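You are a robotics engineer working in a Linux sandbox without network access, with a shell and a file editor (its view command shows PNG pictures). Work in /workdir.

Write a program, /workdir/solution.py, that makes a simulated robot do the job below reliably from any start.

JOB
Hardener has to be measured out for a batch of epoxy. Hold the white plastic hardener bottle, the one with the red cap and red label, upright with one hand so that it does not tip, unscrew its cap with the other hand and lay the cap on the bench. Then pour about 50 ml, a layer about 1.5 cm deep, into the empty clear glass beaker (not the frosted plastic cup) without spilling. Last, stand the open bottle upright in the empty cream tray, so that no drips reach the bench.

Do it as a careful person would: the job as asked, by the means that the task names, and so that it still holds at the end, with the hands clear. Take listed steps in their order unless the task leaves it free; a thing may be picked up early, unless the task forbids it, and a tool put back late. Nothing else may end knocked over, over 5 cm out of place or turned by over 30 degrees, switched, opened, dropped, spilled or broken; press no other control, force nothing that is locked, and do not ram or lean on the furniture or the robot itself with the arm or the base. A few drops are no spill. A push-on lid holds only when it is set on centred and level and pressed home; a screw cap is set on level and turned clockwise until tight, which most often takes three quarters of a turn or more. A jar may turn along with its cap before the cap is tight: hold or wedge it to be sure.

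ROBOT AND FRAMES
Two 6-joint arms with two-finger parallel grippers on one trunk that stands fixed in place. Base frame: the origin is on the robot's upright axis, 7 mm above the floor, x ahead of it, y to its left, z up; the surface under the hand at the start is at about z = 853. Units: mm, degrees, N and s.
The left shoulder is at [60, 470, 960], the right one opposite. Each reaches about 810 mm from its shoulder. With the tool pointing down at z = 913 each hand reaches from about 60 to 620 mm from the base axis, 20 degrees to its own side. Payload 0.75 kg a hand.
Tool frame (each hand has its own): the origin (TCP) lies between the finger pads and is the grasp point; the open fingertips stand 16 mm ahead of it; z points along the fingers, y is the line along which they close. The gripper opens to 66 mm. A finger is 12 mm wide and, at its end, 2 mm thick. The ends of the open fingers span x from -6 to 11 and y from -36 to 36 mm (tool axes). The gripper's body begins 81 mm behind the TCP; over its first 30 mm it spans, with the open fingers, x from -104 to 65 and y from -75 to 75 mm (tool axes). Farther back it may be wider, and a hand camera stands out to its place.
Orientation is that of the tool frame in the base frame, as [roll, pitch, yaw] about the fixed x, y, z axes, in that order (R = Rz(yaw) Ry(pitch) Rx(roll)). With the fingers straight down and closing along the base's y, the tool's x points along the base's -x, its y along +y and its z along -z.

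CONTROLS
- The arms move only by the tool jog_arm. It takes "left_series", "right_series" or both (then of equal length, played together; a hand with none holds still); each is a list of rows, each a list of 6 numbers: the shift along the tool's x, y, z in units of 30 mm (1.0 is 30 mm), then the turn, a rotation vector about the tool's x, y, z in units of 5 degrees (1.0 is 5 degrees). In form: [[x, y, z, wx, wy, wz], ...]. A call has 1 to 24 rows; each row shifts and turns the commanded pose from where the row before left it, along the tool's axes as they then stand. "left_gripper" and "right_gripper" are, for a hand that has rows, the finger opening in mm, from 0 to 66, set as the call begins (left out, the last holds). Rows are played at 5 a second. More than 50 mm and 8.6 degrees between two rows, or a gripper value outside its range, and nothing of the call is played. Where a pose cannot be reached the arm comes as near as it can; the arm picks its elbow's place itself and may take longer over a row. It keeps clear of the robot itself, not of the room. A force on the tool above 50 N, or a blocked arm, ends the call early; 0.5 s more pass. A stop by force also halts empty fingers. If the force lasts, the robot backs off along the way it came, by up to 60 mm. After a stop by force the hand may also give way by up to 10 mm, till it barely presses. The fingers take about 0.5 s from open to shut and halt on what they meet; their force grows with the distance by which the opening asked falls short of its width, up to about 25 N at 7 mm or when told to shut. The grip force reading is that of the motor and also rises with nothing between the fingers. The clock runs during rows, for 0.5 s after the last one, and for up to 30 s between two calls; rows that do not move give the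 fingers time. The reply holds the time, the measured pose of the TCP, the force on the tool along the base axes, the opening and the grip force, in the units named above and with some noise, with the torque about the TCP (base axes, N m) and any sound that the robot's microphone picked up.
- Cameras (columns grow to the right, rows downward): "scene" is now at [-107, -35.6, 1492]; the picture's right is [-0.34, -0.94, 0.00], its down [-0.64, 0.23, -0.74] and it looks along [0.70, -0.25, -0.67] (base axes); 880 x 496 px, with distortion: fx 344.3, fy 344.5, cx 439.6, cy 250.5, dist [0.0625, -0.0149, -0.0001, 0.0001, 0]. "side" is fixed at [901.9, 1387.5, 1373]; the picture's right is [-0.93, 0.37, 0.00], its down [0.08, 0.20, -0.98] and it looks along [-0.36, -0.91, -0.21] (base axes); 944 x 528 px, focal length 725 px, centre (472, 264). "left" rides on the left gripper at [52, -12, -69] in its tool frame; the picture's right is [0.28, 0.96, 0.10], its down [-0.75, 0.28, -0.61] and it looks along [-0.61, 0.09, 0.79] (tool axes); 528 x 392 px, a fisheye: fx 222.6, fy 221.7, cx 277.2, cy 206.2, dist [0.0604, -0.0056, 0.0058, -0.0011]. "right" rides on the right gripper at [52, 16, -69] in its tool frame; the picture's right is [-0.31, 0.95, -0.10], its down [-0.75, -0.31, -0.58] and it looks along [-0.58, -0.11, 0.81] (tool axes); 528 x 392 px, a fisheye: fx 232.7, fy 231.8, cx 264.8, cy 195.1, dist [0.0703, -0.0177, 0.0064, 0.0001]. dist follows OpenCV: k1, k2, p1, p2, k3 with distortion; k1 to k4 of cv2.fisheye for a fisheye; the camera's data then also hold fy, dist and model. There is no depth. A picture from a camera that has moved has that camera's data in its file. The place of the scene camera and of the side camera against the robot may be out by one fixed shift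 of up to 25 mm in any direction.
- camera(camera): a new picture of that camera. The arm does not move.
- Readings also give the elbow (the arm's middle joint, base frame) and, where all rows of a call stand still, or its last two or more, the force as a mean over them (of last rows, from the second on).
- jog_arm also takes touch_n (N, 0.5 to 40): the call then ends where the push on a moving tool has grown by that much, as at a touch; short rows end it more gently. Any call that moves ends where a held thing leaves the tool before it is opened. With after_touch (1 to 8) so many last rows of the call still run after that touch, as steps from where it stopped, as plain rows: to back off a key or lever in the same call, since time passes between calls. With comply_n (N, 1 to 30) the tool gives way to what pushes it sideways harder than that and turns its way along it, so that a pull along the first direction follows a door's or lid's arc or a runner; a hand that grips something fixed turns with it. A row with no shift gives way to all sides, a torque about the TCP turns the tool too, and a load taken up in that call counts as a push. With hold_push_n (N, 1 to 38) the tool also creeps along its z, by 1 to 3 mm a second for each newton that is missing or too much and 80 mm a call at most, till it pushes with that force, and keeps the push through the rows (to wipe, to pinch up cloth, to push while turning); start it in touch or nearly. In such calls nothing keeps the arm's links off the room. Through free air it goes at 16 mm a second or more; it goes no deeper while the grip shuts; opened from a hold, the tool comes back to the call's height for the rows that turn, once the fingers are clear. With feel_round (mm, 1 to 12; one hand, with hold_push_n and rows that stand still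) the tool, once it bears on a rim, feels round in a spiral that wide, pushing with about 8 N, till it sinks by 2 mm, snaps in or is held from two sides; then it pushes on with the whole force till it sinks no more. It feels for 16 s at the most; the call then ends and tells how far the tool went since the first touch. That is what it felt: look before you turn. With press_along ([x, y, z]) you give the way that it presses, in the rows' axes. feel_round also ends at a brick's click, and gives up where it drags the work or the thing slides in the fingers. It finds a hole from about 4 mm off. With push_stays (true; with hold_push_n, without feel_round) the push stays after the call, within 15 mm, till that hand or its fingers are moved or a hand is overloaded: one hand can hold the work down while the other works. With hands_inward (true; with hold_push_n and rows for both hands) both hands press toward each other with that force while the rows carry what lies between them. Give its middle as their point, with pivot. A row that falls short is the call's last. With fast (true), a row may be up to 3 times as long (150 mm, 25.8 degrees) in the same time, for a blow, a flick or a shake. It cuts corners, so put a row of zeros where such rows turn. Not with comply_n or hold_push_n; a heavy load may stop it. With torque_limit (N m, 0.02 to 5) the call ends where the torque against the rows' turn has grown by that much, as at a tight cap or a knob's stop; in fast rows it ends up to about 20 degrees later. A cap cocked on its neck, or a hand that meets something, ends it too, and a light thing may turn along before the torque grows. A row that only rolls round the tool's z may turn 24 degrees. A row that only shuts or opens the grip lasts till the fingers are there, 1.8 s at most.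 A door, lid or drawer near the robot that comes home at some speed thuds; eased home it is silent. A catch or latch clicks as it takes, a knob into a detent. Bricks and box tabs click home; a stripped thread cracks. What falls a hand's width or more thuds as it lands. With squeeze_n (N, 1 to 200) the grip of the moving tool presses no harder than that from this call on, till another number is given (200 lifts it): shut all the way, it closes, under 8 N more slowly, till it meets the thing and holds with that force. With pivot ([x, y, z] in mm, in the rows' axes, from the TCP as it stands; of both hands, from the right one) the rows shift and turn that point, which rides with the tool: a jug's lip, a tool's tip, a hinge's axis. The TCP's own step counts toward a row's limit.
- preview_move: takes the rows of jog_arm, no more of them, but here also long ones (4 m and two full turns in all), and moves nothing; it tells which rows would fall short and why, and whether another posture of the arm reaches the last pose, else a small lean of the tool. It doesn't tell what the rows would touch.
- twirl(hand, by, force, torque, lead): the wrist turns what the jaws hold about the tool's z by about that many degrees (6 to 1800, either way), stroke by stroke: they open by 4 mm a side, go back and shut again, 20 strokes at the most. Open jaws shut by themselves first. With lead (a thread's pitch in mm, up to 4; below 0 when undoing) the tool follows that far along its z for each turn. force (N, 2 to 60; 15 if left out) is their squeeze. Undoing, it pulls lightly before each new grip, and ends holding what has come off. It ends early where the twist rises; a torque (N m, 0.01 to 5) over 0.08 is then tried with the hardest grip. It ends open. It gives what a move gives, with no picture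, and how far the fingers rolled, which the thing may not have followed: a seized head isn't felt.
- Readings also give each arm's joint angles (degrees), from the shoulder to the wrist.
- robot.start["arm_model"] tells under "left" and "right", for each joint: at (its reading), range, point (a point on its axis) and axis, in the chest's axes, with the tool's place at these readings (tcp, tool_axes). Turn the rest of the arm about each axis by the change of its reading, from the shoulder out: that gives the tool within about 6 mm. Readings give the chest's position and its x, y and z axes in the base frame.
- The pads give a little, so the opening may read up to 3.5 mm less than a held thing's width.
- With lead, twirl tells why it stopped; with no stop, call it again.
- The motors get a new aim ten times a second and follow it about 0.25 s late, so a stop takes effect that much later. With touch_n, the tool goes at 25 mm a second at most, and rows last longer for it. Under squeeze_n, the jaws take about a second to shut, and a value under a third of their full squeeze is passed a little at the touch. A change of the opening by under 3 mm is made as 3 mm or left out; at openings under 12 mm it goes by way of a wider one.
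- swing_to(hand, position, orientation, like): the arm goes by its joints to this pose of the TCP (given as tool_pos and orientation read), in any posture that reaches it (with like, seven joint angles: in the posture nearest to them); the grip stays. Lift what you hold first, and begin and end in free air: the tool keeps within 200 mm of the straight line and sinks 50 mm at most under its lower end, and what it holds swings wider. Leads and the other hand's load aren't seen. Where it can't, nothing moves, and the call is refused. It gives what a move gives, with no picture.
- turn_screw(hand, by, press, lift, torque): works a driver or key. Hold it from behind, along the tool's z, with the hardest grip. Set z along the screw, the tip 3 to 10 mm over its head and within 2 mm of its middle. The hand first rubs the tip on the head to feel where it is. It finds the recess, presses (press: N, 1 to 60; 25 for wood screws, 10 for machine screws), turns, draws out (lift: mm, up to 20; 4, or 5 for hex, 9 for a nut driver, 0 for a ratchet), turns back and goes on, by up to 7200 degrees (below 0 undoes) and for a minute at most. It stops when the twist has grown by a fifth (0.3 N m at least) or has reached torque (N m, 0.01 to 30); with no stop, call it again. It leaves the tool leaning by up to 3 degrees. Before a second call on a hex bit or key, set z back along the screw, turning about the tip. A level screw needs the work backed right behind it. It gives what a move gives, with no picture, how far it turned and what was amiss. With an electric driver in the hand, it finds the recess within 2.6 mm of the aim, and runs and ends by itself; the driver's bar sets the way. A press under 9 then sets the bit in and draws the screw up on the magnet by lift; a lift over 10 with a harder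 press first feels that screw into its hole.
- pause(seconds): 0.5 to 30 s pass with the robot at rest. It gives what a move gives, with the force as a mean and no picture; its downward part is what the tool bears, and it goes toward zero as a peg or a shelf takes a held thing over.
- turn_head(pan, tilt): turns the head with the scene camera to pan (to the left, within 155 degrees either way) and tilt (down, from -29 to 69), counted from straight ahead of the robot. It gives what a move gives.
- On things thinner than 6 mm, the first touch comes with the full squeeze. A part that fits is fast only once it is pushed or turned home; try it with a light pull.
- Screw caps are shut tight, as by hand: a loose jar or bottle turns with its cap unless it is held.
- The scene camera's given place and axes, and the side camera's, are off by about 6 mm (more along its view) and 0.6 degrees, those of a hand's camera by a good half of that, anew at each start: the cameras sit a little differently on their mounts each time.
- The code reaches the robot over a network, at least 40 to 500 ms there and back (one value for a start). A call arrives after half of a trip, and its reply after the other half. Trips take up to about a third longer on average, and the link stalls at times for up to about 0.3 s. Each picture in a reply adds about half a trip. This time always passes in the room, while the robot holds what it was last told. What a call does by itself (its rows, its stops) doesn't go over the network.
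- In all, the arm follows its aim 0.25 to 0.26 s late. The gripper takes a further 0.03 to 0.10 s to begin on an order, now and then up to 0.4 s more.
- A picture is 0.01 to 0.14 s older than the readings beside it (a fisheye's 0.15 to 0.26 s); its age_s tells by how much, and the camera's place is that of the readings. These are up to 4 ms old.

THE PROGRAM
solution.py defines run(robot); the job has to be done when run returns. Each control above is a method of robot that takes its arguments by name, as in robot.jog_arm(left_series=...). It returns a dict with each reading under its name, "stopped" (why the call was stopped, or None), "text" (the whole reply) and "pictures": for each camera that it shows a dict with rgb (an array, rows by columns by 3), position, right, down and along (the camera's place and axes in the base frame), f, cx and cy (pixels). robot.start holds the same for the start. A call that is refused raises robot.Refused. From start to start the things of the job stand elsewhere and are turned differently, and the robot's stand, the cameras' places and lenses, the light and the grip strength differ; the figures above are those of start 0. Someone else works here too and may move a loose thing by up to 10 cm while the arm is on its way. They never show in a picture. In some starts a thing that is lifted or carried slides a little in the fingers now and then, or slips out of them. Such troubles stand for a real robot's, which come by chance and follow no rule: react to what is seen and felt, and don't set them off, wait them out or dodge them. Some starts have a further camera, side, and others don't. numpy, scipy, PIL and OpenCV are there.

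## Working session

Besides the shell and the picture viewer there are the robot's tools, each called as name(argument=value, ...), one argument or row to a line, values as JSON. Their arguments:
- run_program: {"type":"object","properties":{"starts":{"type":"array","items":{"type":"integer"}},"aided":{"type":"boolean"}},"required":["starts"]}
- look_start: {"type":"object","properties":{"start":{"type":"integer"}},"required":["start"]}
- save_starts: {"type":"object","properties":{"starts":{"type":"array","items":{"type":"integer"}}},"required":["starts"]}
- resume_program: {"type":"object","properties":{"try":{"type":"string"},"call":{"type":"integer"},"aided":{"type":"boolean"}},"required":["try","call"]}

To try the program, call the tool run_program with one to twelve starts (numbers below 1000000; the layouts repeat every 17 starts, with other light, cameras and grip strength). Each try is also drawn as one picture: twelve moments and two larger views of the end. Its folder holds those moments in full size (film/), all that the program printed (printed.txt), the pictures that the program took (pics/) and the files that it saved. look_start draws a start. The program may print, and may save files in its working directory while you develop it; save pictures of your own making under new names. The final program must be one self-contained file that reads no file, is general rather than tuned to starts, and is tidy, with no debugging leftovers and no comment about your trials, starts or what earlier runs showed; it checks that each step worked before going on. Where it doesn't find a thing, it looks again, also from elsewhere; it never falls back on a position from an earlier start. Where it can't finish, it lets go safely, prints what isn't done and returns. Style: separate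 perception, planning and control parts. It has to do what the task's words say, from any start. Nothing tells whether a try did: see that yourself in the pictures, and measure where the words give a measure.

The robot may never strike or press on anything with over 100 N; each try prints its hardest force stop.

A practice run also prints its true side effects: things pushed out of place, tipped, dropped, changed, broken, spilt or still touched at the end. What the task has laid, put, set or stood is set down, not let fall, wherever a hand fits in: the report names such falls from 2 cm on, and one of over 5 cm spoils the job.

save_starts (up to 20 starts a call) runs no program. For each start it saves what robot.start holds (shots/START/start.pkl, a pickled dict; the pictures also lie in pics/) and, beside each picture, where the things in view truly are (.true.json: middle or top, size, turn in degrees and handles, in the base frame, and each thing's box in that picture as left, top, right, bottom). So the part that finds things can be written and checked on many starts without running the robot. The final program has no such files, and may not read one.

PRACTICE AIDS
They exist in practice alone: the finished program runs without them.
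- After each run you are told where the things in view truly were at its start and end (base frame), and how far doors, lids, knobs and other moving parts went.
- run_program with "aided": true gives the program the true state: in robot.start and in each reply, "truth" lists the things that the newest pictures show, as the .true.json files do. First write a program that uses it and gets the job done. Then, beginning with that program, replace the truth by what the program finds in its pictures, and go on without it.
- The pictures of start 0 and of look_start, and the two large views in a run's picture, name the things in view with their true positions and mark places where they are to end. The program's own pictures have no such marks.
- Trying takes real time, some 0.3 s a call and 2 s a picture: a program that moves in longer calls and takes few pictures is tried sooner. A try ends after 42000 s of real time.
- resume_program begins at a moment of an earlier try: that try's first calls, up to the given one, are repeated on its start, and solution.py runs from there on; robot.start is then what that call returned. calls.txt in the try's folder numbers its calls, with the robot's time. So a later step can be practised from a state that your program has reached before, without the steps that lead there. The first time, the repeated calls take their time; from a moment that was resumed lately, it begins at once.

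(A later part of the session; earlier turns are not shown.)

```bash
cd /workdir/dev; cat p00_head.py p10_view.py
```

```text
"""Measure out hardener: open the bottle, pour 50 ml into the beaker, stand the bottle in the tray.

Units are mm, degrees, N and ml. The parts are: geometry, perception, planning, control, the job.
"""
from dataclasses import dataclass
from functools import cache, cached_property, partial
from itertools import product

import cv2
import numpy as np
from scipy import ndimage
from scipy.spatial.transform import Rotation


class Trouble(Exception):
    """A step that did not work."""


# ======================================================================================
# Geometry
# ======================================================================================

UP = np.array([0.0, 0.0, 1.0])

BOTTLE_RADIUS, BOTTLE_HEIGHT, BOTTLE_WALL, MOUTH_RADIUS = 30.0, 148.0, 1.5, 15.0
BOTTLE_PROFILE = ((0, 27.5), (3.5, 30), (100, 30), (107, 27), (128, 15))  # (height, radius)
LABEL_BAND = (82.0, 100.0)
COLLAR_BAND, COLLAR_RADIUS = (130.0, 132.0), 17.5
CAP_RADIUS, CAP_HEIGHT, CAP_SEAT = 18.0, 16.0, 135.3
BEAKER_RADIUS, BEAKER_BORE, BEAKER_HEIGHT, BEAKER_FLOOR = 34.5, 32.5, 94.0, 2.5
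TRAY_HALF, TRAY_HEIGHT, TRAY_CORNER, TRAY_FLOOR = np.array([85.0, 60.0]), 20.0, 9.0, 4.0

# The straight edges of an open finger, in the tool frame.
FINGER_EDGES = np.array([
    [[-0.5, 33.0, 15.8], [-23.6, 39.2, -48.9]], [[7.6, 33.0, 16.1], [-1.4, 33.0, 16.1]],
    [[9.3, 34.8, 16.4], [20.3, 58.4, -38.4]], [[3.1, 35.1, -2.4], [11.3, 38.9, -42.9]],
    [[2.8, 34.9, -2.8], [-15.9, 39.9, -54.7]], [[-16.1, 40.1, -55.4], [11.7, 40.1, -55.6]]])
OPEN = 66.0

# Balls (x, y, z, radius) that enclose a hand, in the tool frame, the bottle and the cap.
HAND_BALLS = np.array(
    [[x, side * y, z, radius] for side in (-1, 1) for x, y, z, radius in (
        (3, 34, 6, 9), (0, 39, -18, 14), (-2, 46, -45, 22), (0, 54, -90, 30), (0, 18, -95, 32), (56, 13, -76, 12))]
    + [[-45, 0, -125, 22], [-84, 0, -115, 31], [0, 0, -130, 34], [0, 0, -165, 32]], float)
BOTTLE_BALLS = np.array([[0, 0, 22, 33], [0, 0, 55, 32], [0, 0, 90, 32], [0, 0, 135, 20]], float)
CAP_BALLS = np.array([[0, 0, 8, 18]], float)
NO_BALLS = np.zeros((0, 4))


def unit(v):
    v = np.asarray(v, float)
    return v / np.maximum(np.linalg.norm(v, axis=-1, keepdims=True), 1e-12)


def turn(vector):
    """Rotation matrix (or matrices) of a rotation vector in degrees."""
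    return Rotation.from_rotvec(np.asarray(vector, float), degrees=True).as_matrix()


def turn_vector(matrix):
    return Rotation.from_matrix(matrix).as_rotvec(degrees=True)


def turn_between(a, b):
    """The smallest rotation that takes direction a to direction b."""
    return turn(unit(np.cross(a, b)) * angle_between(a, b))


def angle_between(a, b):
    return float(np.degrees(np.arctan2(np.linalg.norm(np.cross(a, b)), np.dot(a, b))))


def bearing(v):
    return float(np.degrees(np.arctan2(v[1], v[0])))


def level(heading):
    """Horizontal unit vector with the given bearing."""
    return np.array([np.cos(np.radians(heading)), np.sin(np.radians(heading)), 0.0])


def hand_axes(heading, dip, roll=0.0):
    """Tool axes with the fingers along a bearing, dipped below level and rolled about themselves."""
    return turn([0, 0, heading]) @ turn([0, 90 + dip, 0]) @ turn([0, 0, roll])


def circle(height, radius, count=48):
    a = np.linspace(0, 2 * np.pi, count, endpoint=False)
    return np.c_[radius * np.cos(a), radius * np.sin(a), np.full(count, float(height))]


def gaps_between(balls, others):
    """The distance from each ball to the nearest of the others."""
    return (np.linalg.norm(balls[:, None, :3] - others[:, :3], axis=-1) - others[:, 3]).min(1, initial=1e3) - balls[:, 3]


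class Pose:
    """A place and three axes."""

    def __init__(self, place=(0, 0, 0), axes=None):
        self.place = np.array(place, float)
        self.axes = np.eye(3) if axes is None else np.array(axes, float)

    def __matmul__(self, other):
        return Pose(self.outward(other.place), self.axes @ other.axes)

    def inverse(self):
        return Pose(-self.place @ self.axes, self.axes.T)

    def outward(self, points):
        return np.asarray(points, float) @ self.axes.T + self.place

    def inward(self, points):
        return (np.asarray(points, float) - self.place) @ self.axes

    def carry(self, balls):
        return np.c_[self.outward(balls[:, :3]), balls[:, 3]]

    def shifted(self, by):
        return Pose(self.place + by, self.axes)

    @property
    def z(self):
        return self.axes[:, 2]


def between(start, end, share):
    return Pose(start.place + share * (end.place - start.place),
                start.axes @ turn(share * turn_vector(start.axes.T @ end.axes)))


def straight(start, end, pace):
    """Poses on the straight way, about pace mm (or a quarter as many degrees) apart."""
    length = max(np.linalg.norm(end.place - start.place), 4 * np.linalg.norm(turn_vector(start.axes.T @ end.axes)))
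    count = max(1, int(np.ceil(length / pace)))
    return [between(start, end, (i + 1) / count) for i in range(count)]


def through(corners, pace):
    return [pose for start, end in zip(corners, corners[1:]) for pose in straight(start, end, pace)]


class Kinematics:
    """Closed form kinematics of an arm: waist, shoulder, elbow, forearm roll, wrist bend, wrist roll."""

    USED = [0, 1, 3, 4, 5, 6]

    def __init__(self, start, hand):
        model = start["arm_model"][hand]
        shoulder, elbow, wrist = np.array(model["point"])[[1, 3, 5]]
        mirror = np.sign(model["axis"][0][2])
        self.signs = np.array([mirror, 1, 1, mirror, 1, mirror])
        self.limits = np.sort(np.array(model["range"])[self.USED] * self.signs[:, None])
        self.shoulder = shoulder + start["chest position"]
        self.upper, self.fore, self.hand = np.linalg.norm([elbow - shoulder, wrist - elbow, model["tcp"] - wrist], axis=1)
        upper = (elbow - shoulder) @ turn([0, 0, mirror * model["at"][0]])
        self.crook = np.degrees(np.arctan2(upper[0], upper[2])) - model["at"][1]

    def links(self, joints):
        """Elbow, wrist and tool pose."""
        waist = turn([0, 0, joints[0]])
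        elbow = self.shoulder + self.upper * (waist @ turn([0, joints[1] + self.crook, 0]))[:, 2]
        forearm = waist @ turn([0, joints[1] + joints[2], 0])
        wrist = elbow + self.fore * forearm[:, 2]
        axes = forearm @ Rotation.from_euler("ZYZ", joints[3:], degrees=True).as_matrix()
        return elbow, wrist, Pose(wrist + self.hand * axes[:, 2], axes)

    def pose(self, joints):
        return self.links(joints)[2]

    def balls(self, joints):
        """Balls that enclose the hand and the arm."""
        elbow, wrist, tool = self.links(joints)
        arm = np.vstack([np.linspace(wrist, elbow, 8), np.linspace(elbow, self.shoulder, 7)[1:-2]])
        return np.vstack([tool.carry(HAND_BALLS), np.c_[arm, np.full(len(arm), 36)]])

    def joints(self, pose, twist=None):
        """Joint angles for a tool pose, with the forearm's roll near a twist; None if the pose is out of reach.

        With no twist given, a hand that points down has the forearm rolled least, a level one the wrist bent back.
        """
        span = pose.place - self.hand * pose.z - self.shoulder
        length = np.linalg.norm(span)
        if not 100 < length < self.upper + self.fore:
            return None
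        lean = angle_between(UP, span)
        near, far = (np.degrees(np.arccos((a * a + length ** 2 - b * b) / (2 * a * length)))
                     for a, b in ((self.upper, self.fore), (self.fore, self.upper)))
        shoulder = lean - near - self.crook
        wrist = (turn([0, 0, bearing(span)]) @ turn([0, lean + far, 0])).T @ pose.axes
        if twist is None:
            twist = 0.0 if pose.z[2] < -0.5 else bearing(-wrist[:, 2])
        twist = twist + (bearing(wrist[:, 2]) - twist + 90) % 180 - 90
        rest = turn([0, 0, -twist]) @ wrist
        joints = np.array([bearing(span), shoulder, lean + far - shoulder, twist,
                           np.degrees(np.arctan2(rest[0, 2], rest[2, 2])), np.degrees(np.arctan2(rest[1, 0], rest[1, 1]))])
        return joints if np.all((joints > self.limits[:, 0]) & (joints < self.limits[:, 1])) else None


# ======================================================================================
# Perception
# ======================================================================================

RED_EDGE, PALE_EDGE, ANY_EDGE, DARK_LINE = range(4)
WEAK_SUPPORT = 0.3  # a thing counts as seen where it is expected if this share of its outline shows


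def blur(image, sigma):
    return cv2.GaussianBlur(image, (0, 0), sigma)


def sample(image, pixels):
    """Bilinear samples at a 2D array of pixels; zero outside of the picture."""
    return cv2.remap(image, np.clip(pixels, -1e4, 1e4).astype(np.float32), None, cv2.INTER_LINEAR)


def pick(image, pixels):
    """The values at the nearest pixels."""
    x, y = np.moveaxis(np.clip(np.round(pixels), 0, np.array(image.shape[1::-1]) - 1).astype(int), -1, 0)
    return image[y, x]


def disc(radius):
    return cv2.getStructuringElement(cv2.MORPH_ELLIPSE, (2 * radius + 1,) * 2)


def widen(mask, margin):
    return cv2.dilate(mask.astype(np.uint8), disc(margin)) > 0


def gradient(image):
    return np.stack([cv2.Scharr(image, -1, 1, 0), cv2.Scharr(image, -1, 0, 1)], -1) / 32


class View:
    """A picture with its lens and the pose of its camera."""

    def __init__(self, picture, correction=Pose()):
        self.rgb = np.asarray(picture["rgb"], np.float32)
        u, _, vt = np.linalg.svd(np.array([picture[k] for k in ("right", "down", "along")], float).T)
        self.pose = correction @ Pose(picture["position"], u @ vt)
        self.focal = np.array([picture["f"], picture.get("fy", picture["f"])], float)
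        self.centre = np.array([picture["cx"], picture["cy"]], float)
        self.fisheye = picture.get("model") == "fisheye"
        self.lens = np.r_[picture.get("dist", []), np.zeros(5)][:5]
        self.hidden = np.zeros(self.rgb.shape[:2], bool)  # pixels that the robot covers
        self.tones = None                                 # see Bench.relate
        self._blurred = {}

    def project(self, points):
        x, y, z = np.moveaxis(self.pose.inward(points), -1, 0)
        k = self.lens
        if self.fisheye:
            radius = np.maximum(np.hypot(x, y), 1e-9)
            angle = np.minimum(np.arctan2(radius, z), 1.7)
            s = angle * angle
            gain = angle * (1 + s * (k[0] + s * (k[1] + s * (k[2] + s * k[3])))) / radius
            u, v = x * gain, y * gain
        else:
            x, y = x / np.maximum(z, 1), y / np.maximum(z, 1)
            s = np.minimum(x * x + y * y, 2.5)
            gain = 1 + s * (k[0] + s * (k[1] + s * k[4]))
            u = x * gain + 2 * k[2] * x * y + k[3] * (s + 2 * x * x)
            v = y * gain + 2 * k[3] * x * y + k[2] * (s + 2 * y * y)
        return np.stack([u, v], -1) * self.focal + self.centre

    def shows(self, pixels):
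        size = np.array(self.rgb.shape[1::-1])
        return np.all((pixels > 2) & (pixels < size - 3), axis=-1) & ~pick(self.hidden, pixels)

    def cover(self, *clouds, margin=0):
        """The pixels of convex solids, each given by points."""
        mask = np.zeros(self.hidden.shape, np.uint8)
        for cloud in clouds:
            cv2.fillConvexPoly(mask, cv2.convexHull(np.round(self.project(cloud)).astype(np.int32)), 1)
        return widen(mask, margin)

    def cover_balls(self, balls, spare):
        return self.cover(*(ball[:3] + (ball[3] + spare) * BALL_SOLID for ball in balls))

    def hide_before(self, place, balls):
        """Hide those balls that are nearer to the camera than a place."""
        local = self.pose.inward(balls[:, :3])
        nearer = np.linalg.norm(local, axis=1) < np.linalg.norm(place - self.pose.place)
        self.hidden |= self.cover_balls(balls[nearer & (local[:, 2] > balls[:, 3])], -3)
        return self

    @cached_property
    def _fields(self):
        """For each kind of edge, its direction at every pixel, scaled by its clarity (0 to 1).

        Edges without a bright and a dark side are stored by their doubled angle.
        """
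        image = blur(self.rgb, 0.8)
        red, green, blue = np.moveaxis(image, -1, 0)
        light = blur(image.mean(2), 5)[..., None] + 40
        gx, gy = np.moveaxis(gradient(image), -1, 0)
        spread = np.stack([(gx * gx - gy * gy).mean(2), 2 * (gx * gy).mean(2)], -1)
        spread /= np.sqrt(np.linalg.norm(spread, axis=-1, keepdims=True)) + 1e-6
        bend = gradient(gradient(image.mean(2)))
        valley = np.stack([bend[..., 0, 0] - bend[..., 1, 1], 2 * bend[..., 0, 1]], -1)
        valley *= (bend[..., 0, 0] + bend[..., 1, 1] > 0)[..., None]
        fields = []
        for field, faint in ((-gradient(red - 2 * green + blue), 0.04), (gradient(red - blue), 0.025),
                             (spread, 0.025), (valley, 0.012)):
            field = field / light
            strongest = cv2.dilate(np.linalg.norm(field, axis=-1), np.ones((5, 5), np.uint8))
            fields.append(field / np.hypot(strongest, faint)[..., None])
        return fields

    def edge_match(self, kinds, pixels, normals, sigma=0):
        """How well the picture shows each expected edge; pixels is (tries, edges, 2)."""
        match = np.zeros(pixels.shape[:2], np.float32)
        for kind in np.unique(kinds):
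            if (kind, sigma) not in self._blurred:
                field = self._fields[kind]
                self._blurred[kind, sigma] = blur(field, sigma) * np.float32(np.hypot(1, sigma / 1.2)) if sigma else field
            own = kinds == kind
            nx, ny = normals[own].T
            wanted = np.c_[nx, ny] if kind in (RED_EDGE, PALE_EDGE) else np.c_[nx * nx - ny * ny, 2 * nx * ny]
            match[:, own] = (sample(self._blurred[kind, sigma], pixels[:, own]) * wanted).sum(-1)
        return match


# An outline is an array with one row for each piece of edge: point (3), tangent (3), kind.
# Seen from the eye, the thing lies to the right of the tangent.

def edge_rows(points, tangents, kind):
    return np.c_[points, unit(tangents), np.broadcast_to(kind, len(points))]


def flatten(points, eye, towards):
    """Perspective coordinates of points for an eye that looks at a given place."""
    local = (points - eye) @ turn_between(UP, towards - eye + [1e-3, 0, 0])
    return (1000 * local[:, :2] / np.maximum(local[:, 2:], 1)).astype(np.float32)


def silhouette(cloud, eye, kind, count):
    flat = flatten(cloud, eye, cloud.mean(0))
    hull = cv2.convexHull(flat, returnPoints=False)[:, 0]
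    hull = np.r_[hull, hull[0]]
    run = np.r_[0, np.cumsum(np.linalg.norm(np.diff(flat[hull], axis=0), axis=1))]
    at = (np.arange(count) + 0.5) * run[-1] / count

    def along(s):
        return np.stack([np.interp(s, run, c) for c in cloud[hull].T], -1)

    half = 0.3 * run[-1] / count
    return edge_rows(along(at), along(at + half) - along(at - half), kind)


def outside(outline, cloud, eye):
    """The part of an outline that is not seen against a convex solid."""
    hull = cv2.convexHull(flatten(cloud, eye, cloud.mean(0)))
    flat = flatten(outline[:, :3], eye, cloud.mean(0))
    return outline[[cv2.pointPolygonTest(hull, tuple(map(float, p)), False) < 0 for p in flat]]


def ring(height, radius, kind, count, sense=1):
    points = circle(height, radius, count)
    return edge_rows(points, sense * np.cross(UP, points), kind)


def facing(outline, eye):
    """The part of a ring on an upright cylinder that faces the eye."""
    points = outline[:, :3]
    return outline[(unit(points * [1, 1, 0]) * unit(eye - points)).sum(1) > 0.25]


def lathe(profile, count=48):
    return np.vstack([circle(height, radius, count) for height, radius in profile])


BODY_SOLID = lathe(BOTTLE_PROFILE)
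COLLAR_SOLID = lathe([(height, COLLAR_RADIUS) for height in COLLAR_BAND])
NECK_SOLID = lathe(((COLLAR_BAND[1], MOUTH_RADIUS), (BOTTLE_HEIGHT, MOUTH_RADIUS)))
CAP_SOLID = lathe(((0, CAP_RADIUS), (CAP_HEIGHT - 1, CAP_RADIUS), (CAP_HEIGHT, CAP_RADIUS - 1)))
BEAKER_SOLID = lathe(((0, BEAKER_RADIUS - 1), (BEAKER_HEIGHT, BEAKER_RADIUS - 1)))
TRAY_SOLID = np.vstack([lathe(((1, TRAY_CORNER), (TRAY_HEIGHT, TRAY_CORNER)), 16) + [*(TRAY_HALF - TRAY_CORNER) * (x, y), 0]
                        for x in (-1, 1) for y in (-1, 1)])
BALL_SOLID = lathe([(np.cos(a), np.sin(a)) for a in np.linspace(0, np.pi, 7)], 12)


def bottle_outline(eye, capped=True):
    head, kind = (CAP_SOLID + CAP_SEAT * UP, RED_EDGE) if capped else (NECK_SOLID, ANY_EDGE)
    sides = outside(silhouette(BODY_SOLID, eye, ANY_EDGE, 90), np.vstack([head, COLLAR_SOLID]), eye)
    top, radii = outside(silhouette(head, eye, kind, 44), COLLAR_SOLID, eye), (COLLAR_RADIUS, MOUTH_RADIUS)
    if eye[2] < COLLAR_BAND[0]:
        top, radii = outside(top, BODY_SOLID, eye), radii[::-1]
    rings = [ring(height, BOTTLE_RADIUS, RED_EDGE, 48, sense) for height, sense in zip(LABEL_BAND, (-1, 1))]
    rings += [ring(height, radius, RED_EDGE, 28, sense) for height, radius, sense in zip(COLLAR_BAND, radii, (-1, 1))]
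    return np.vstack([sides, top] + [facing(each, eye) for each in rings[:4 - capped]])


def cap_outline(eye):
    return silhouette(CAP_SOLID, eye, RED_EDGE, 50)


def beaker_outline(eye):
    walls = silhouette(BEAKER_SOLID, eye, ANY_EDGE, 40)
    return np.vstack([ring(BEAKER_HEIGHT, BEAKER_RADIUS, DARK_LINE, 64), walls[walls[:, 2] < BEAKER_HEIGHT - 5]])


def tray_outline(eye):
    return silhouette(TRAY_SOLID, eye, PALE_EDGE, 80)


def finger_outline(eye):
    rows = []
    for side in (-1, 1):
        for a, b in FINGER_EDGES * [1, side, 1]:
            share = np.linspace(0.08, 0.92, int(np.linalg.norm(b - a) / 3.5) + 3)[:, None]
            rows.append(edge_rows(a + share * (b - a), np.tile(b - a, (len(share), 1)), ANY_EDGE))
    return np.vstack(rows)


def place_outline(view, shape, pose, whole=False):
    """The visible (or whole) outline of a thing: its points, their normals in the picture and their kinds."""
    outline = shape(pose.inward(view.pose.place))
    points = pose.outward(outline[:, :3])
    pixels = view.project(points)
    tangents = unit(view.project(points + 0.1 * outline[:, 3:6] @ pose.axes.T) - pixels)
    seen = view.shows(pixels) | whole
    return points[seen], (tangents[:, ::-1] * [1, -1])[seen], outline[seen, 6].astype(int)


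def nudged(pose, step, pivot):
    """The pose after a shift (3) and a turn (3) about a pivot."""
    rotation = turn(step[3:])
    return Pose(pivot + rotation @ (pose.place - pivot) + step[:3], rotation @ pose.axes)


class Sighting:
    """A shape's outline in one picture: its pixels, and how they move with each row of freedom."""

    OFFSETS = np.arange(-3, 3.01, 0.125)

    def __init__(self, view, shape, pose, freedom, pivot):
        points, self.normals, self.kinds = place_outline(view, shape, pose)
        moves = freedom[:, None, :3] + np.cross(np.radians(freedom[:, None, 3:]), points - pivot)
        self.view, self.pixels = view, view.project(points)
        self.slopes = (view.project(points + 1e-3 * moves) - self.pixels) * 1e3

    def match(self, tries, sigma):
        return self.view.edge_match(self.kinds, self.pixels + np.tensordot(tries, self.slopes, 1), self.normals, sigma)

    def equations(self, tolerance):
        """For each point: the trust in the nearest edge, the gap to it, and how each freedom closes that gap."""
        match = self.view.edge_match(self.kinds, self.pixels + self.OFFSETS[:, None, None] * self.normals, self.normals)
        gaps = self.OFFSETS[match.argmax(0)]
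        weights = np.clip(2 * match.max(0) - 0.5, 0, 1) * np.clip(1 - (gaps / (1.5 * tolerance)) ** 2, 0, 1) ** 2
        return np.vstack([weights, gaps, (self.slopes * self.normals).sum(-1)])


def sightings(views, *model):
    return [sighting for sighting in (Sighting(view, *model) for view in views) if len(sighting.pixels) >= 12]


def search_pose(views, shape, pose, freedom, pivot, rng):
    """Coarse to fine random search for the pose whose outline lies best on the edges."""
    spread, total = np.eye(len(freedom)), np.zeros(len(freedom))
    for sigma in (6, 4, 2.5, 1.5, 1):
        seen = sightings(views, shape, pose, freedom, pivot)
        if not seen or sigma > max(1, *(np.sqrt((each.slopes ** 2).sum(0).mean()) for each in seen)):
            continue
        best = np.zeros(len(freedom))
        for _ in range(2):
            tries = rng.multivariate_normal(best, spread, 1200)
            score = np.hstack([each.match(tries, sigma) for each in seen]).mean(1)
            elite = tries[np.argsort(0.004 * ((tries + total) ** 2).sum(1) - score)[:40]]
            best, spread = elite[:15].mean(0), 1.6 * np.atleast_2d(np.cov(elite.T)) + 0.01 * spread
        pose, total = nudged(pose, best @ freedom, pivot), total + best
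    return pose, total


@dataclass
class Fit:
    pose: Pose
    support: float          # the share of the outline that the pictures confirm
    steps: np.ndarray       # how much of each freedom was used
    covariance: np.ndarray  # of the steps


def fit_pose(views, shape, guess, freedom, pivot=None, attempts=2):
    """Fit a shape to pictures. Each row of freedom is a likely shift (3) and turn (3) from the guess."""
    pivot = guess.place if pivot is None else pivot
    fits = []
    for attempt in range(attempts):
        pose, total = search_pose(views, shape, guess, freedom, pivot, np.random.default_rng(attempt))
        support, certainty = 0.0, np.eye(len(freedom))
        for tolerance in (2.5, 2, 1.5, 1.5, 1.2, 1.2, 1.2):
            seen = sightings(views, shape, pose, freedom, pivot)
            if not seen:
                break
            equations = np.hstack([each.equations(tolerance) for each in seen])
            weights, gaps, rows = equations[0], equations[1], equations[2:]
            certainty = (rows * weights) @ rows.T + np.eye(len(rows))
            step = np.linalg.solve(certainty, rows @ (weights * gaps) - total)
            pose, total, support = nudged(pose, step @ freedom, pivot), total + step, float(weights.mean())
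        fits.append(Fit(pose, support, total, np.linalg.inv(certainty)))
    return max(fits, key=lambda fit: fit.support)


def together(things):
    """One shape made of several things."""
    def outline(eye):
        parts = [(thing.shape(thing.pose.inward(eye)), thing.pose) for thing in things]
        return np.vstack([np.c_[pose.outward(rows[:, :3]), rows[:, 3:6] @ pose.axes.T, rows[:, 6]] for rows, pose in parts])
    return outline
```

```bash
cd /workdir/dev; cat p30_plan.py p50_control.py
```

```text
# ======================================================================================
# Planning
# ======================================================================================

PARKED = {"left": Pose([250, 400, 1130], hand_axes(-55, 75)), "right": Pose([250, -400, 1130], hand_axes(55, 75))}
GRIP_HEIGHT, GRIP_DIP = 82.0, 10.0
APPROACH = ((85, 140), (85, 5), (55, 0), (25, 0), (0, 0))  # (back, up) on the way to the grip on the bottle
RETREAT = ((20, 25), (40, 85), (70, 150))
STROKE = 90.0         # of the hand that unscrews
CAP_LIFT = 36.0       # takes the cap clear of the neck
STATION_RISE = 75.0   # the bottle comes to the beaker this far above where it pours
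DRY_RISE = 22.0       # and stays this far above it until the lower finger has swung clear of the rim
DRY_TILT, AIM_TILT, LAST_TILT = 50.0, 65.0, 103.0
TRAY_HOVER = 45.0
WATCH_RISE = 150.0
OVERHEAD = 185.0      # a hand that points down is clear of the bottle at this height


def body_grip(place, heading):
    """The hand on the body of a bottle that stands at a place."""
    return Pose(place + GRIP_HEIGHT * UP + 3 * level(heading), hand_axes(heading, GRIP_DIP))


def is_askew(held):
    """Whether the bottle lies in the fingers far from how a grip on its body takes it."""
    proper = body_grip(np.zeros(3), 0).inverse()
    return abs(held.inverse().place[2] - GRIP_HEIGHT) > 12 or angle_between(held.z, proper.z) > 10


def drawn_back(pose, back, up):
    return pose.shifted(up * UP - back * level(bearing(pose.z)))


def cap_grip(place, heading, dip=90.0):
    """The hand on the cap of a bottle that stands at a place."""
    axes = hand_axes(heading, dip)
    return Pose(place + (CAP_SEAT + CAP_HEIGHT / 2) * UP - 8 * axes[:, 2], axes)


def backed_off(pose, distance):
    return pose.shifted(-distance * pose.z)


def rolled(pose, angle):
    return pose @ Pose(axes=turn([0, 0, angle]))


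def standing(held, place, axes):
    """The pose of a hand, near the given axes, that has what it holds upright at a place."""
    axes = turn_between(axes @ held.z, UP) @ axes
    return Pose(place - axes @ held.place, axes)


def pouring_station(held, beaker, axes):
    """The pose from which a mere roll of the hand brings the bottle's lip over the beaker, the fingers clear of its rim."""
    bottle = rolled(Pose(axes=axes), 85) @ held
    stream = bottle.outward((BOTTLE_HEIGHT + 9) * UP) + MOUTH_RADIUS * unit(bottle.z * bottle.z[2] - UP)
    station = Pose(beaker + (BEAKER_HEIGHT + 38) * UP - stream, axes)
    rim = np.insert(beaker + circle(BEAKER_HEIGHT, BEAKER_RADIUS), 3, 3.0, axis=1)
    while min(gaps_between(rolled(station, tilt).carry(HAND_BALLS), rim).min() for tilt in (AIM_TILT, 75, 85)) < 10:
        station = station.shifted(UP)
    return station


@cache
def capacities():
    """Tilts, and how much the bottle keeps at each."""
    inside = np.mgrid[-29:29:0.2, -29:30:2, 3:BOTTLE_HEIGHT:2.5].reshape(3, -1).T
    heights, radii = np.transpose(BOTTLE_PROFILE + ((BOTTLE_HEIGHT, MOUTH_RADIUS),))
    inside = inside[np.hypot(*inside.T[:2]) < np.interp(inside[:, 2], heights, radii - BOTTLE_WALL)]
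    x, _, z = (inside - [MOUTH_RADIUS - BOTTLE_WALL, 0, BOTTLE_HEIGHT]).T
    return np.sort(np.degrees(np.arctan2(-z, -x))), np.arange(len(x), 0, -1) / 1000


def tilt_step(tilt, amount):
    """The further tilt that lets an amount out of a bottle that is about to run."""
    tilts, kept = capacities()
    return float(np.interp(amount - np.interp(tilt, tilts, kept), -kept, tilts) - tilt)


def shortfall(value, wanted, scale):
    return float(np.sum(np.square(np.clip(wanted - value, 0, None) / scale)))


def cheapest(options, what):
    """The best of (cost, plan) options."""
    cost, plan = min(options, key=lambda option: option[0], default=(np.inf, None))
    dbg('  plan', what, round(cost, 1))
    if cost == np.inf:
        raise Trouble(f"there is no free way {what}")
    return plan


class Planner:
    """Chooses places, grips and ways that the arms reach with ease and that keep them clear of everything."""

    def __init__(self, bench, left, right):
        self.bench, self.left, self.right = bench, left, right

    def strains(self, arm, poses, load=NO_BALLS, others=NO_BALLS, sights=NO_BALLS, twist=None):
        """How badly each of a sequence of poses suits an arm. The load is in the tool frame."""
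        costs, bend = [], 0.0
        for pose in poses:
            joints = arm.joints_for(pose, twist)
            if joints is None or joints[4] * bend < 0:
                return np.array([np.inf])
            twist, bend, own = joints[3], joints[4], arm.balls(joints)
            balls = np.vstack([own, pose.carry(load)])
            gaps = np.minimum(self.bench.gaps(balls), gaps_between(balls, others))
            if gaps.min() < -12:
                return np.array([np.inf])
            costs.append(shortfall(gaps, 28, 9) + shortfall(gaps.min(), 8, 2)
                         + shortfall(gaps_between(own, sights).min(), 0, 12)
                         + shortfall(joints[2] - arm.kinematics.crook, 52, 7) + shortfall(abs(joints[4]), 20, 7)
                         + shortfall(abs(joints[:, None] - arm.kinematics.limits), 10, 3))
        return np.array(costs)

    def outward(self, arm, place):
        return bearing(place - arm.kinematics.shoulder)

    def free_places(self, near, room):
        """Places with that much bare wood around them, the nearest first."""
        places = near * [1, 1, 0] + self.bench.height * UP + grid(360, 20)
        places = places[self.bench.room(places) > room]
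        return places[np.argsort(np.linalg.norm(places - near, axis=1))]

    def route(self, arm, goal, others=NO_BALLS, onward=()):
        """The cost and the corners of the best way to carry a thing: up, across bare wood if it can, and down."""
        def raised(pose, height):
            return pose.shifted(max(0.0, self.bench.height + height - (pose @ arm.held).place[2]) * UP)

        start, load = arm.pose, arm.held.carry(arm.load.balls)
        best, across = (np.inf, None), level(bearing(goal.place - start.place) + 90)
        ways = product((30, 75, 125, 175), (30, 75, 125, 175), (0, -90, 90), (0.5, 0.1, 0.9))
        for effort, (first, last, bend, share) in sorted(((w[0] + w[1] + abs(w[2])) / 100 + abs(w[3] - 0.5), w) for w in ways):
            if effort > best[0]:
                break
            begin, end = raised(start, first), raised(goal, last)
            middle = Pose((begin.place + end.place) / 2 + bend * across, between(begin, end, share).axes)
            corners = [start, begin, middle, end, goal]
            way = through(corners, 40)
            cost = effort + self.strains(arm, [*way, *onward], load, others, twist=arm.joints[3])[:len(way)].sum() / 4
            cost += shortfall(self.bench.room(np.array([(pose @ arm.held).place for pose in way])), BOTTLE_RADIUS, 50)
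            best = min(best, (cost, corners), key=lambda option: option[0])
        return best

    def hold_options(self, place):
        for swerve in range(-40, 41, 10):
            grip = body_grip(place, self.outward(self.left, place) + swerve)
            poses = [drawn_back(grip, *step) for step in APPROACH[:2] + ((0, 0), (0, 30))]
            yield self.strains(self.left, poses).max() + (swerve / 30) ** 2, grip

    def unscrew_options(self, place, others):
        for swerve in range(-150, 61, 30):
            grip = cap_grip(place, self.outward(self.right, place) + swerve)
            poses = [backed_off(grip, CAP_LIFT)] + [rolled(grip, -share * STROKE) for share in (0, 0.5, 1)]
            yield self.strains(self.right, poses, others=others).max() + ((swerve + 45) / 150) ** 2, grip

    def workplace(self, capped):
        """Where the hands can work on the bottle: where it stands, unless another place is clearly better."""
        here, options = self.bench.bottle.pose.place, [(np.inf, None)]
        for place in [here, *self.free_places(here, 64)]:
            effort = 0 if place is here else (4 if capped else 12) + np.linalg.norm(place - here) / 100
            if effort > min(cost for cost, _ in options):
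                break
            if capped or place is not here:
                above = backed_off(cap_grip(place, self.outward(self.right, place)), CAP_LIFT)
                effort += self.strains(self.right, [above]).max()
            if effort < np.inf:
                options.append((effort + min(cost for cost, _ in self.hold_options(place)), place))
        return cheapest(options, "to work on the bottle")

    def hold(self):
        return cheapest(self.hold_options(self.bench.bottle.pose.place), "to hold the bottle")

    def unscrewing(self):
        return cheapest(self.unscrew_options(self.bench.bottle.pose.place, self.left.balls()), "to the cap")

    def fetching(self, place):
        """The grip from above that takes the bottle to a place, and the pose that sets it down there."""
        here, options = self.bench.bottle.pose.place, []
        for dip, swerve in product(range(90, 39, -10), (0, -25, 25)):
            grips = [cap_grip(spot, self.outward(self.right, spot) + swerve, dip) for spot in (here, place)]
            poses = [pose for grip in grips for pose in (backed_off(grip, CAP_LIFT), grip, grip.shifted(30 * UP))]
            options.append((self.strains(self.right, poses).max() + (90 - dip) / 15 + abs(swerve) / 25, grips))
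        return cheapest(options, "to move the bottle")

    def retrieving(self):
        """The grip on the cap where it lies on the bench."""
        place = self.bench.cap.pose.place - (CAP_SEAT - 3) * UP
        others, options = self.bench.bottle.pose.carry(BOTTLE_BALLS), []
        for swerve in range(-150, 151, 30):
            grip = cap_grip(place, self.outward(self.right, place) + swerve)
            options.append((self.strains(self.right, [*self.ascent(grip), grip], others=others).max() + abs(swerve) / 150, grip))
        return cheapest(options, "to pick up the cap")

    def ascent(self, pose):
        """The corners of the right hand's way up from among the things."""
        clear = backed_off(pose, CAP_LIFT)
        clear = clear.shifted(max(0.0, self.bench.height + OVERHEAD - clear.place[2]) * UP)
        return clear, clear.shifted(45 * UP - 50 * level(self.outward(self.right, clear.place)))

    def resting(self, arm, hover=0.0):
        """The way to (or above) a free place for what a hand carries, where it hides neither the beaker nor the tray."""
        bench, options = self.bench, [(np.inf, None)]
        here, beaker = bench.below(arm.load_pose).place, bench.beaker.pose.place
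        others = np.vstack([(self.right if arm is self.left else self.left).balls(),
                            bench.bottle.pose.carry(BOTTLE_BALLS) if bench.bottle.pose else NO_BALLS])
        sights = self.sight_lines([*beaker, 90], [*bench.tray.pose.place, 120]) if arm is self.left else NO_BALLS
        for place in self.free_places(here, 45):
            effort = np.linalg.norm(place - here) / 100
            if effort > min(cost for cost, _ in options):
                break
            effort += shortfall(bench.room(place), 75, 12) + shortfall(np.linalg.norm(place - beaker), 240, 60)
            for swerve in (0, -25, 25) if arm is self.left else (0, -45, -90):
                heading = self.outward(arm, place) - self.outward(arm, here) + swerve
                goal = standing(arm.held, place, turn([0, 0, heading]) @ arm.pose.axes)
                poses = [goal.shifted(height * UP) for height in (170, 85, 0)]
                strain = self.strains(arm, poses, others=others + [0, 0, 0, 12], sights=sights).max()
                options.append((effort + abs(swerve) / 200 + strain, goal))
        goal = cheapest(options, f"to put the {arm.load.name} down")
        return cheapest([self.route(arm, goal.shifted(hover * UP), others)], f"to carry the {arm.load.name}")

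    def sight_lines(self, *targets, eye=None):
        """Balls along the lines from an eye, by default the head camera, to (x, y, z, radius) targets."""
        return np.vstack([np.linspace(target, [*(self.bench.eye if eye is None else eye), 0], 30)[1:18] for target in targets])

    def pouring(self):
        """The way of the bottle to the beaker, and the pose from which the other hand's camera watches the level."""
        arm, held, beaker, options = self.left, self.left.held, self.bench.beaker.pose.place, []
        load = held.carry(BOTTLE_BALLS)
        sights = self.sight_lines([*beaker + BEAKER_HEIGHT * UP, 30], [*beaker + (BEAKER_HEIGHT + 60) * UP, 25])
        for swerve in range(-60, 61, 10):
            axes = standing(held, beaker, hand_axes(self.outward(arm, beaker) + swerve, GRIP_DIP)).axes
            station = pouring_station(held, beaker, axes)
            poses = [rolled(station.shifted(rise * UP), tilt) for rise, tilt in (
                (STATION_RISE, 0), (STATION_RISE, DRY_TILT), (DRY_RISE, DRY_TILT), (0, AIM_TILT), (0, 80), (0, LAST_TILT))]
            options.append((self.strains(arm, poses, load).mean() + self.strains(arm, poses[:4], sights=sights).mean() * 2, poses))
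        routes = []
        for cost, poses in sorted(options, key=lambda option: option[0])[:4]:
            effort, corners = self.route(arm, poses[0], onward=poses)
            routes.append((cost + effort, (corners, poses)))
        corners, poses = cheapest(routes, "to the beaker")
        others = np.vstack([pose.carry(np.vstack([HAND_BALLS, load])) for pose in poses])
        options = []
        for swerve, dip, distance in product(range(-60, 61, 15), (40, 50, 60), (110, 140, 180)):
            heading = self.outward(self.right, beaker) + swerve
            watch = Pose(beaker + 48 * UP - distance * level(heading), hand_axes(heading, dip))
            poses = [watch.shifted(share * WATCH_RISE * UP) for share in (1, 0.5, 0)]
            cost = self.strains(self.right, poses, others=others).max() + self.strains(self.right, [watch], sights=sights).max()
            cost += shortfall(self.bench.room(beaker - 85 * level(heading)), 20, 10)
            options.append((cost + distance / 25 + abs(swerve) / 60 + abs(dip - 50) / 15, watch))
        return corners, cheapest(options, "to watch the beaker")

    def tray_route(self):
        """The way of the bottle to just above its place in the tray."""
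        arm, held, options = self.left, self.left.held, []
        for x, y, swerve in product((-30, -15, 0, 15, 30), (-9, 0, 9), range(-60, 61, 10)):
            place = self.bench.tray.pose.outward([x, y, TRAY_FLOOR])
            grip = standing(held, place, hand_axes(self.outward(arm, place) + swerve, GRIP_DIP))
            hover = grip.shifted(TRAY_HOVER * UP)
            cost = self.strains(arm, [hover, grip], held.carry(BOTTLE_BALLS[2:])).max()
            retreat = [drawn_back(grip, *step) for step in RETREAT]
            options.append((cost + self.strains(arm, retreat).mean() + (x / 20) ** 2 + (y / 5) ** 2, hover))
        routes = []
        for cost, hover in sorted(options, key=lambda option: option[0])[:6]:
            effort, corners = self.route(arm, hover)
            routes.append((cost + effort, corners))
        return cheapest(routes, "to the tray")

    def lookout(self, corners):
        """A pose of the right hand, clear of the bottle's way, from which its camera shows the tray."""
        tray, options = self.bench.tray.pose.place, []
        hand = np.vstack([HAND_BALLS, self.left.held.carry(BOTTLE_BALLS)])
        others = np.vstack([pose.carry(hand + [0, 0, 0, 30]) for pose in [corners[0], *through(corners, 60)]])
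        sights = self.sight_lines([*tray + GRIP_HEIGHT * UP, 80])
        for swerve, distance in product(range(-60, 61, 20), range(200, 500, 40)):
            heading = self.outward(self.right, tray) + swerve
            pose = Pose(tray + (OVERHEAD + 45) * UP - distance * level(heading), hand_axes(heading, 75))
            clearness = gaps_between(corners[-1].carry(HAND_BALLS), self.sight_lines([*tray, 50], eye=pose.place))
            cost = self.strains(self.right, [pose], others=others, sights=sights).max() + shortfall(clearness, 0, 30)
            options.append((cost + distance / 50 + abs(swerve) / 60, pose))
        return cheapest(options, "to watch the tray")

# ======================================================================================
# Control
# ======================================================================================

STILL = [0.0] * 6


class Rig:
    """The robot with its newest readings."""

    def __init__(self, robot):
        self.robot, self.readings = robot, robot.start

    @property
    def time(self):
        return self.readings["time_s"]

    def do(self, control, **arguments):
        try:
            self.readings = getattr(self.robot, control)(**arguments)
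        except self.robot.Refused as refusal:
            raise Trouble(f"{control} was refused: {refusal}") from refusal
        return self.readings

    def picture(self, camera):
        return self.robot.camera(camera=camera)["pictures"][camera]


class Arm:
    """One arm, driven in the frame in which the things are located.

    The hand does not lie where the motors report it. Its camera tells the errors: an offset for each
    joint, a shift of the whole arm, and a small remainder that holds near the place of the last look.
    """

    def __init__(self, rig, hand, widths):
        self.rig, self.hand = rig, hand
        self.widths = widths  # the least and the most that the opening reads with a proper grip
        self.kinematics = Kinematics(rig.robot.start, hand)
        self.errors = np.zeros(9)
        self.doubt = np.diag([0.8, 1.0, 1.5, 3.0, 3.0, 3.0, 12.0, 12.0, 12.0])  # rows of likely errors
        self.remainder = Pose()
        self.mount = Pose()  # from the camera's stated seat on the hand to its true one
        self.aim = self.reading
        self.sag = np.zeros(6)    # the lag of each joint beyond the expected one
        self.sense = np.zeros(6)  # the way in which each joint turned last
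        self.load = self.held = None  # the thing in the hand, and its pose in the tool frame

    def read(self, name):
        return self.rig.readings[f"{self.hand}_{name}"]

    @property
    def reading(self):
        return Pose(self.read("tool_pos"), Rotation.from_euler("xyz", self.read("orientation"), degrees=True).as_matrix())

    @property
    def joints(self):
        coarse = np.array(self.read("joint angles"))[Kinematics.USED] * self.kinematics.signs
        fine = self.kinematics.joints(self.reading, coarse[3])
        return fine if fine is not None and abs(fine - coarse).max() < 3 else coarse

    @property
    def pose(self):
        return self.remainder @ self.pose_with(self.errors)

    @property
    def load_pose(self):
        return self.pose @ self.held

    @property
    def holds(self):
        return self.widths[0] < self.read("gripper_width") < self.widths[1]

    @property
    def carries(self):
        return bool(self.load and not self.load.pose)

    def distance(self, pose):
        return float(np.linalg.norm(self.pose.place - pose.place))

    def pose_with(self, errors):
        return self.kinematics.pose(self.joints + errors[:6]).shifted(errors[6:])

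    def joints_for(self, pose, twist=None):
        joints = self.kinematics.joints((self.remainder.inverse() @ pose).shifted(-self.errors[6:]), twist)
        return None if joints is None else joints - self.errors[:6]

    def balls(self, joints=None):
        balls = self.kinematics.balls((self.joints if joints is None else joints) + self.errors[:6])
        return (self.remainder @ Pose(self.errors[6:])).carry(balls)

    # ---- Seeing

    def calibrate_camera(self):
        """Find the camera's true seat from the open fingers in its picture. Tells if they showed well."""
        view = View(self.rig.picture(self.hand), self.reading.inverse())
        fit = fit_pose([view], finger_outline, Pose(), np.diag([3.5] * 3 + [0.3] * 3), view.pose.place, 4)
        if fit.support > 0.55:
            self.mount = fit.pose.inverse()
        return fit.support > 0.55

    def look(self, tool=None):
        return View(self.rig.picture(self.hand), (tool or self.pose) @ self.mount @ self.reading.inverse())

    def freedom(self, slack):
        """The shifts and turns of the tool that its likely errors cause, and some slack (mm) beyond them."""
        tool = self.pose_with(self.errors)
        moved = [self.pose_with(self.errors + 0.01 * row) for row in self.doubt]
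        rows = [100 * np.r_[m.place - tool.place, turn_vector(m.axes @ tool.axes.T)] for m in moved]
        return np.vstack([rows, slack * np.diag([1.0] * 3 + [0.3] * 3)])

    def learn(self, fit, tool, limit):
        """Take a fit as telling that the tool is at a pose, unless it is weak or moves the tool beyond a limit."""
        dbg('  learn', self.hand, round(fit.support, 2), 'moved', tool.place - self.pose.place, turn_vector(tool.axes @ self.pose.axes.T), 'chi', round(np.linalg.norm(fit.steps), 1))
        if fit.support < WEAK_SUPPORT or self.distance(tool) > limit:
            return False
        self.errors = self.errors + fit.steps[:9] @ self.doubt
        self.doubt = np.linalg.cholesky(fit.covariance[:9, :9]).T @ self.doubt
        self.remainder = tool @ self.pose_with(self.errors).inverse()
        return True

    def register(self, things, limit):
        """Look at things that stand at known places, and learn from it where the hand is."""
        tool = self.pose_with(self.errors)
        fit = fit_pose([self.look(tool)], together(things), Pose(), -self.freedom(2), tool.place, 4)
        return self.learn(fit, fit.pose.inverse() @ tool, limit)

    def observe(self, views, limit):
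        """Learn where the hand is from how other cameras show what it holds."""
        tool = self.pose_with(self.errors)
        fit = fit_pose(views, self.load.shape, tool @ self.held, self.freedom(7), tool.place, 4)
        return self.learn(fit, fit.pose @ self.held.inverse(), limit)

    def inspect(self):
        """See with the hand's own camera how the load lies in the fingers. Tells if it shows there."""
        view, sunk = self.look(Pose()), self.held.shifted(-22 * UP @ self.pose.axes)
        slight, wide = np.diag([4.0, 0.7, 2.5, 0, 2.0, 1.0]), np.diag([10.0, 0.7, 6.0, 0, 7.0, 1.0])
        fits = [fit_pose([view], self.load.shape, self.held, slight, np.zeros(3), 3)]
        if fits[0].support < 0.65:
            fits += [fit_pose([view], self.load.shape, guess, wide, np.zeros(3), 3) for guess in (self.held, sunk)]
        fit = max(fits, key=lambda fit: fit.support)
        dbg('  inspect', self.load.name, round(fit.support, 2), 'tcp in thing', fit.pose.inverse().place, 'axis', fit.pose.z * 57.3, 'slid', fit.pose.inverse().place - self.held.inverse().place, round(angle_between(fit.pose.z, self.held.z), 1))
        if fit.support > WEAK_SUPPORT:
            self.held = fit.pose
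        return fit.support > WEAK_SUPPORT

    # ---- Moving

    def jog(self, rows, **options):
        """Play rows. Tells why they were stopped, if they were."""
        stopped = self.rig.do("jog_arm", **{f"{self.hand}_series": rows}, **options)["stopped"]
        if stopped:
            self.aim = self.reading
        return stopped

    def grip(self, opening, squeeze=200):
        for _ in range(3):
            stopped = self.jog([STILL] * 4, **{f"{self.hand}_gripper": float(opening)}, squeeze_n=squeeze)
            if not stopped:
                break
        self.expect_no_stop(stopped)

    def pinch(self, squeeze=200):
        """Grip, without asking for an opening so small that the fingers would snatch at a thing that slips."""
        self.grip(self.widths[0] - 3, squeeze)
        if not self.holds:
            raise Trouble(f"the {self.hand} hand has missed its grip")

    def aim_for(self, joints, sense):
        """The pose to ask for so that the joints come to rest at these angles, against weight and friction."""
        elbow, wrist, tool = self.kinematics.links(joints)
        lever = np.dot([0.6, 0.6, 0.4], [elbow, wrist, tool.place] - self.kinematics.shoulder) @ level(joints[0]) / 1050
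        lever *= 1 + self.load.heft if self.carries else 1
        droop = np.array([0, 2.45 * lever, 0.47, 0, 0.1, 0])
        play = np.array([0.13, 0.38 + 1.38 * lever, 0.47, 0.15, 0.22, 0.2])
        return self.kinematics.pose(joints - droop + sense * play + self.sag)

    def expect_no_stop(self, stopped):
        if stopped:
            self.aim = self.reading
            raise Trouble(f"the {self.hand} hand was stopped: {stopped}")

    def roll(self, angle, pace):
        """Turn the last joint alone, by pace degrees a row."""
        count = int(np.clip(np.ceil(abs(angle) / pace), 1, 24))
        stopped = self.jog([[0, 0, 0, 0, 0, angle / count / 5]] * count)
        self.aim = rolled(self.aim, angle)
        self.sense[5] = np.sign(angle)
        self.expect_no_stop(stopped)

    def reach(self, pose, twist=None):
        joints = self.joints_for(pose, twist)
        if joints is None:
            raise Trouble(f"the {self.hand} arm cannot reach a pose on its way")
        return joints

    def swing(self, goal):
        """Go by the joints, through free air."""
        joints, self.sag = self.reach(goal), np.zeros(6)
        sense = np.sign(joints - self.joints)
        aim = self.aim_for(joints, sense)
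        stopped = self.rig.do("swing_to", hand=self.hand, position=aim.place.tolist(),
                              orientation=Rotation.from_matrix(aim.axes).as_euler("xyz", degrees=True).tolist(),
                              like=np.insert(joints * self.kinematics.signs, 2, 0).tolist())["stopped"]
        self.aim, self.sense = aim, sense
        self.expect_no_stop(stopped)

    def follow(self, path, learn=True):
        """Lead the tool through poses, one a row, with each joint's lag allowed for. Tells why it stopped early."""
        joints, rows, aim, sense, travel = self.joints, [], self.aim, self.sense, np.zeros(6)
        for pose in path:
            following = self.reach(pose, joints[3])
            step = following - joints
            travel = np.where(step * travel > 0, travel + step, step)
            sense = np.where(abs(travel) > 0.08, np.sign(travel), sense)
            self.sag = self.sag * np.exp(-abs(step) / 25)
            joints, last, aim = following, aim, self.aim_for(following, sense)
            rows += rows_between(last, aim)
        rows.append(STILL)
        for first in range(0, len(rows), 24):
            stopped = self.jog(rows[first:first + 24])
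            if stopped:
                return stopped
        self.aim, self.sense = aim, sense
        dbg('SAG', self.hand, int(learn), len(rows), *np.round([*self.joints, *(self.kinematics.joints(aim, joints[3]) - self.joints), *sense, *travel, self.read('gripper_width'), *(self.pose.place - path[-1].place)], 2))
        if learn:
            self.sag = np.clip(self.sag + joints - self.joints, -3, 3)
        return None

    def move(self, *corners, pace=20.0, learn=True):
        self.expect_no_stop(self.follow(through([self.pose, *corners], pace), learn))

    def settle(self, goal, pace=10.0, tolerance=1.5):
        for _ in range(4):
            self.move(goal, pace=pace)
            if self.distance(goal) < tolerance:
                break
        dbg('  settle', self.hand, _, self.pose.place - goal.place, turn_vector(self.pose.axes @ goal.axes.T), 'q', self.joints)

    def relax(self):
        """Stop urging the joints on, so that they do not creep while the hand works."""
        self.sense = np.zeros(6)
        self.move(self.pose, learn=False)

    def set_down(self, place):
        """Lower the load onto a place, upright and in short steps, until it bears on the surface."""
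        goal = standing(self.held, place, self.pose.axes)
        self.settle(goal.shifted(26 * UP), tolerance=3)
        self.move(goal.shifted(12 * UP), pace=5)
        for height in np.arange(9, -20, -2.5):
            aim = goal.shifted(height * UP)
            stopped = self.follow([aim], learn=False)
            dbg('     down', height, self.pose.place - aim.place, self.read('force'))
            if stopped or self.pose.place[2] - aim.place[2] > 4:
                self.follow([self.pose], learn=False)
                return
        raise Trouble(f"the {self.hand} hand met no surface")


def rows_between(start, end):
    rows = []
    for pose in straight(start, end, 33):
        step = start.inverse() @ pose
        rows.append(np.r_[step.place / 30, turn_vector(step.axes) / 5].tolist())
        start = pose
    return rows
```

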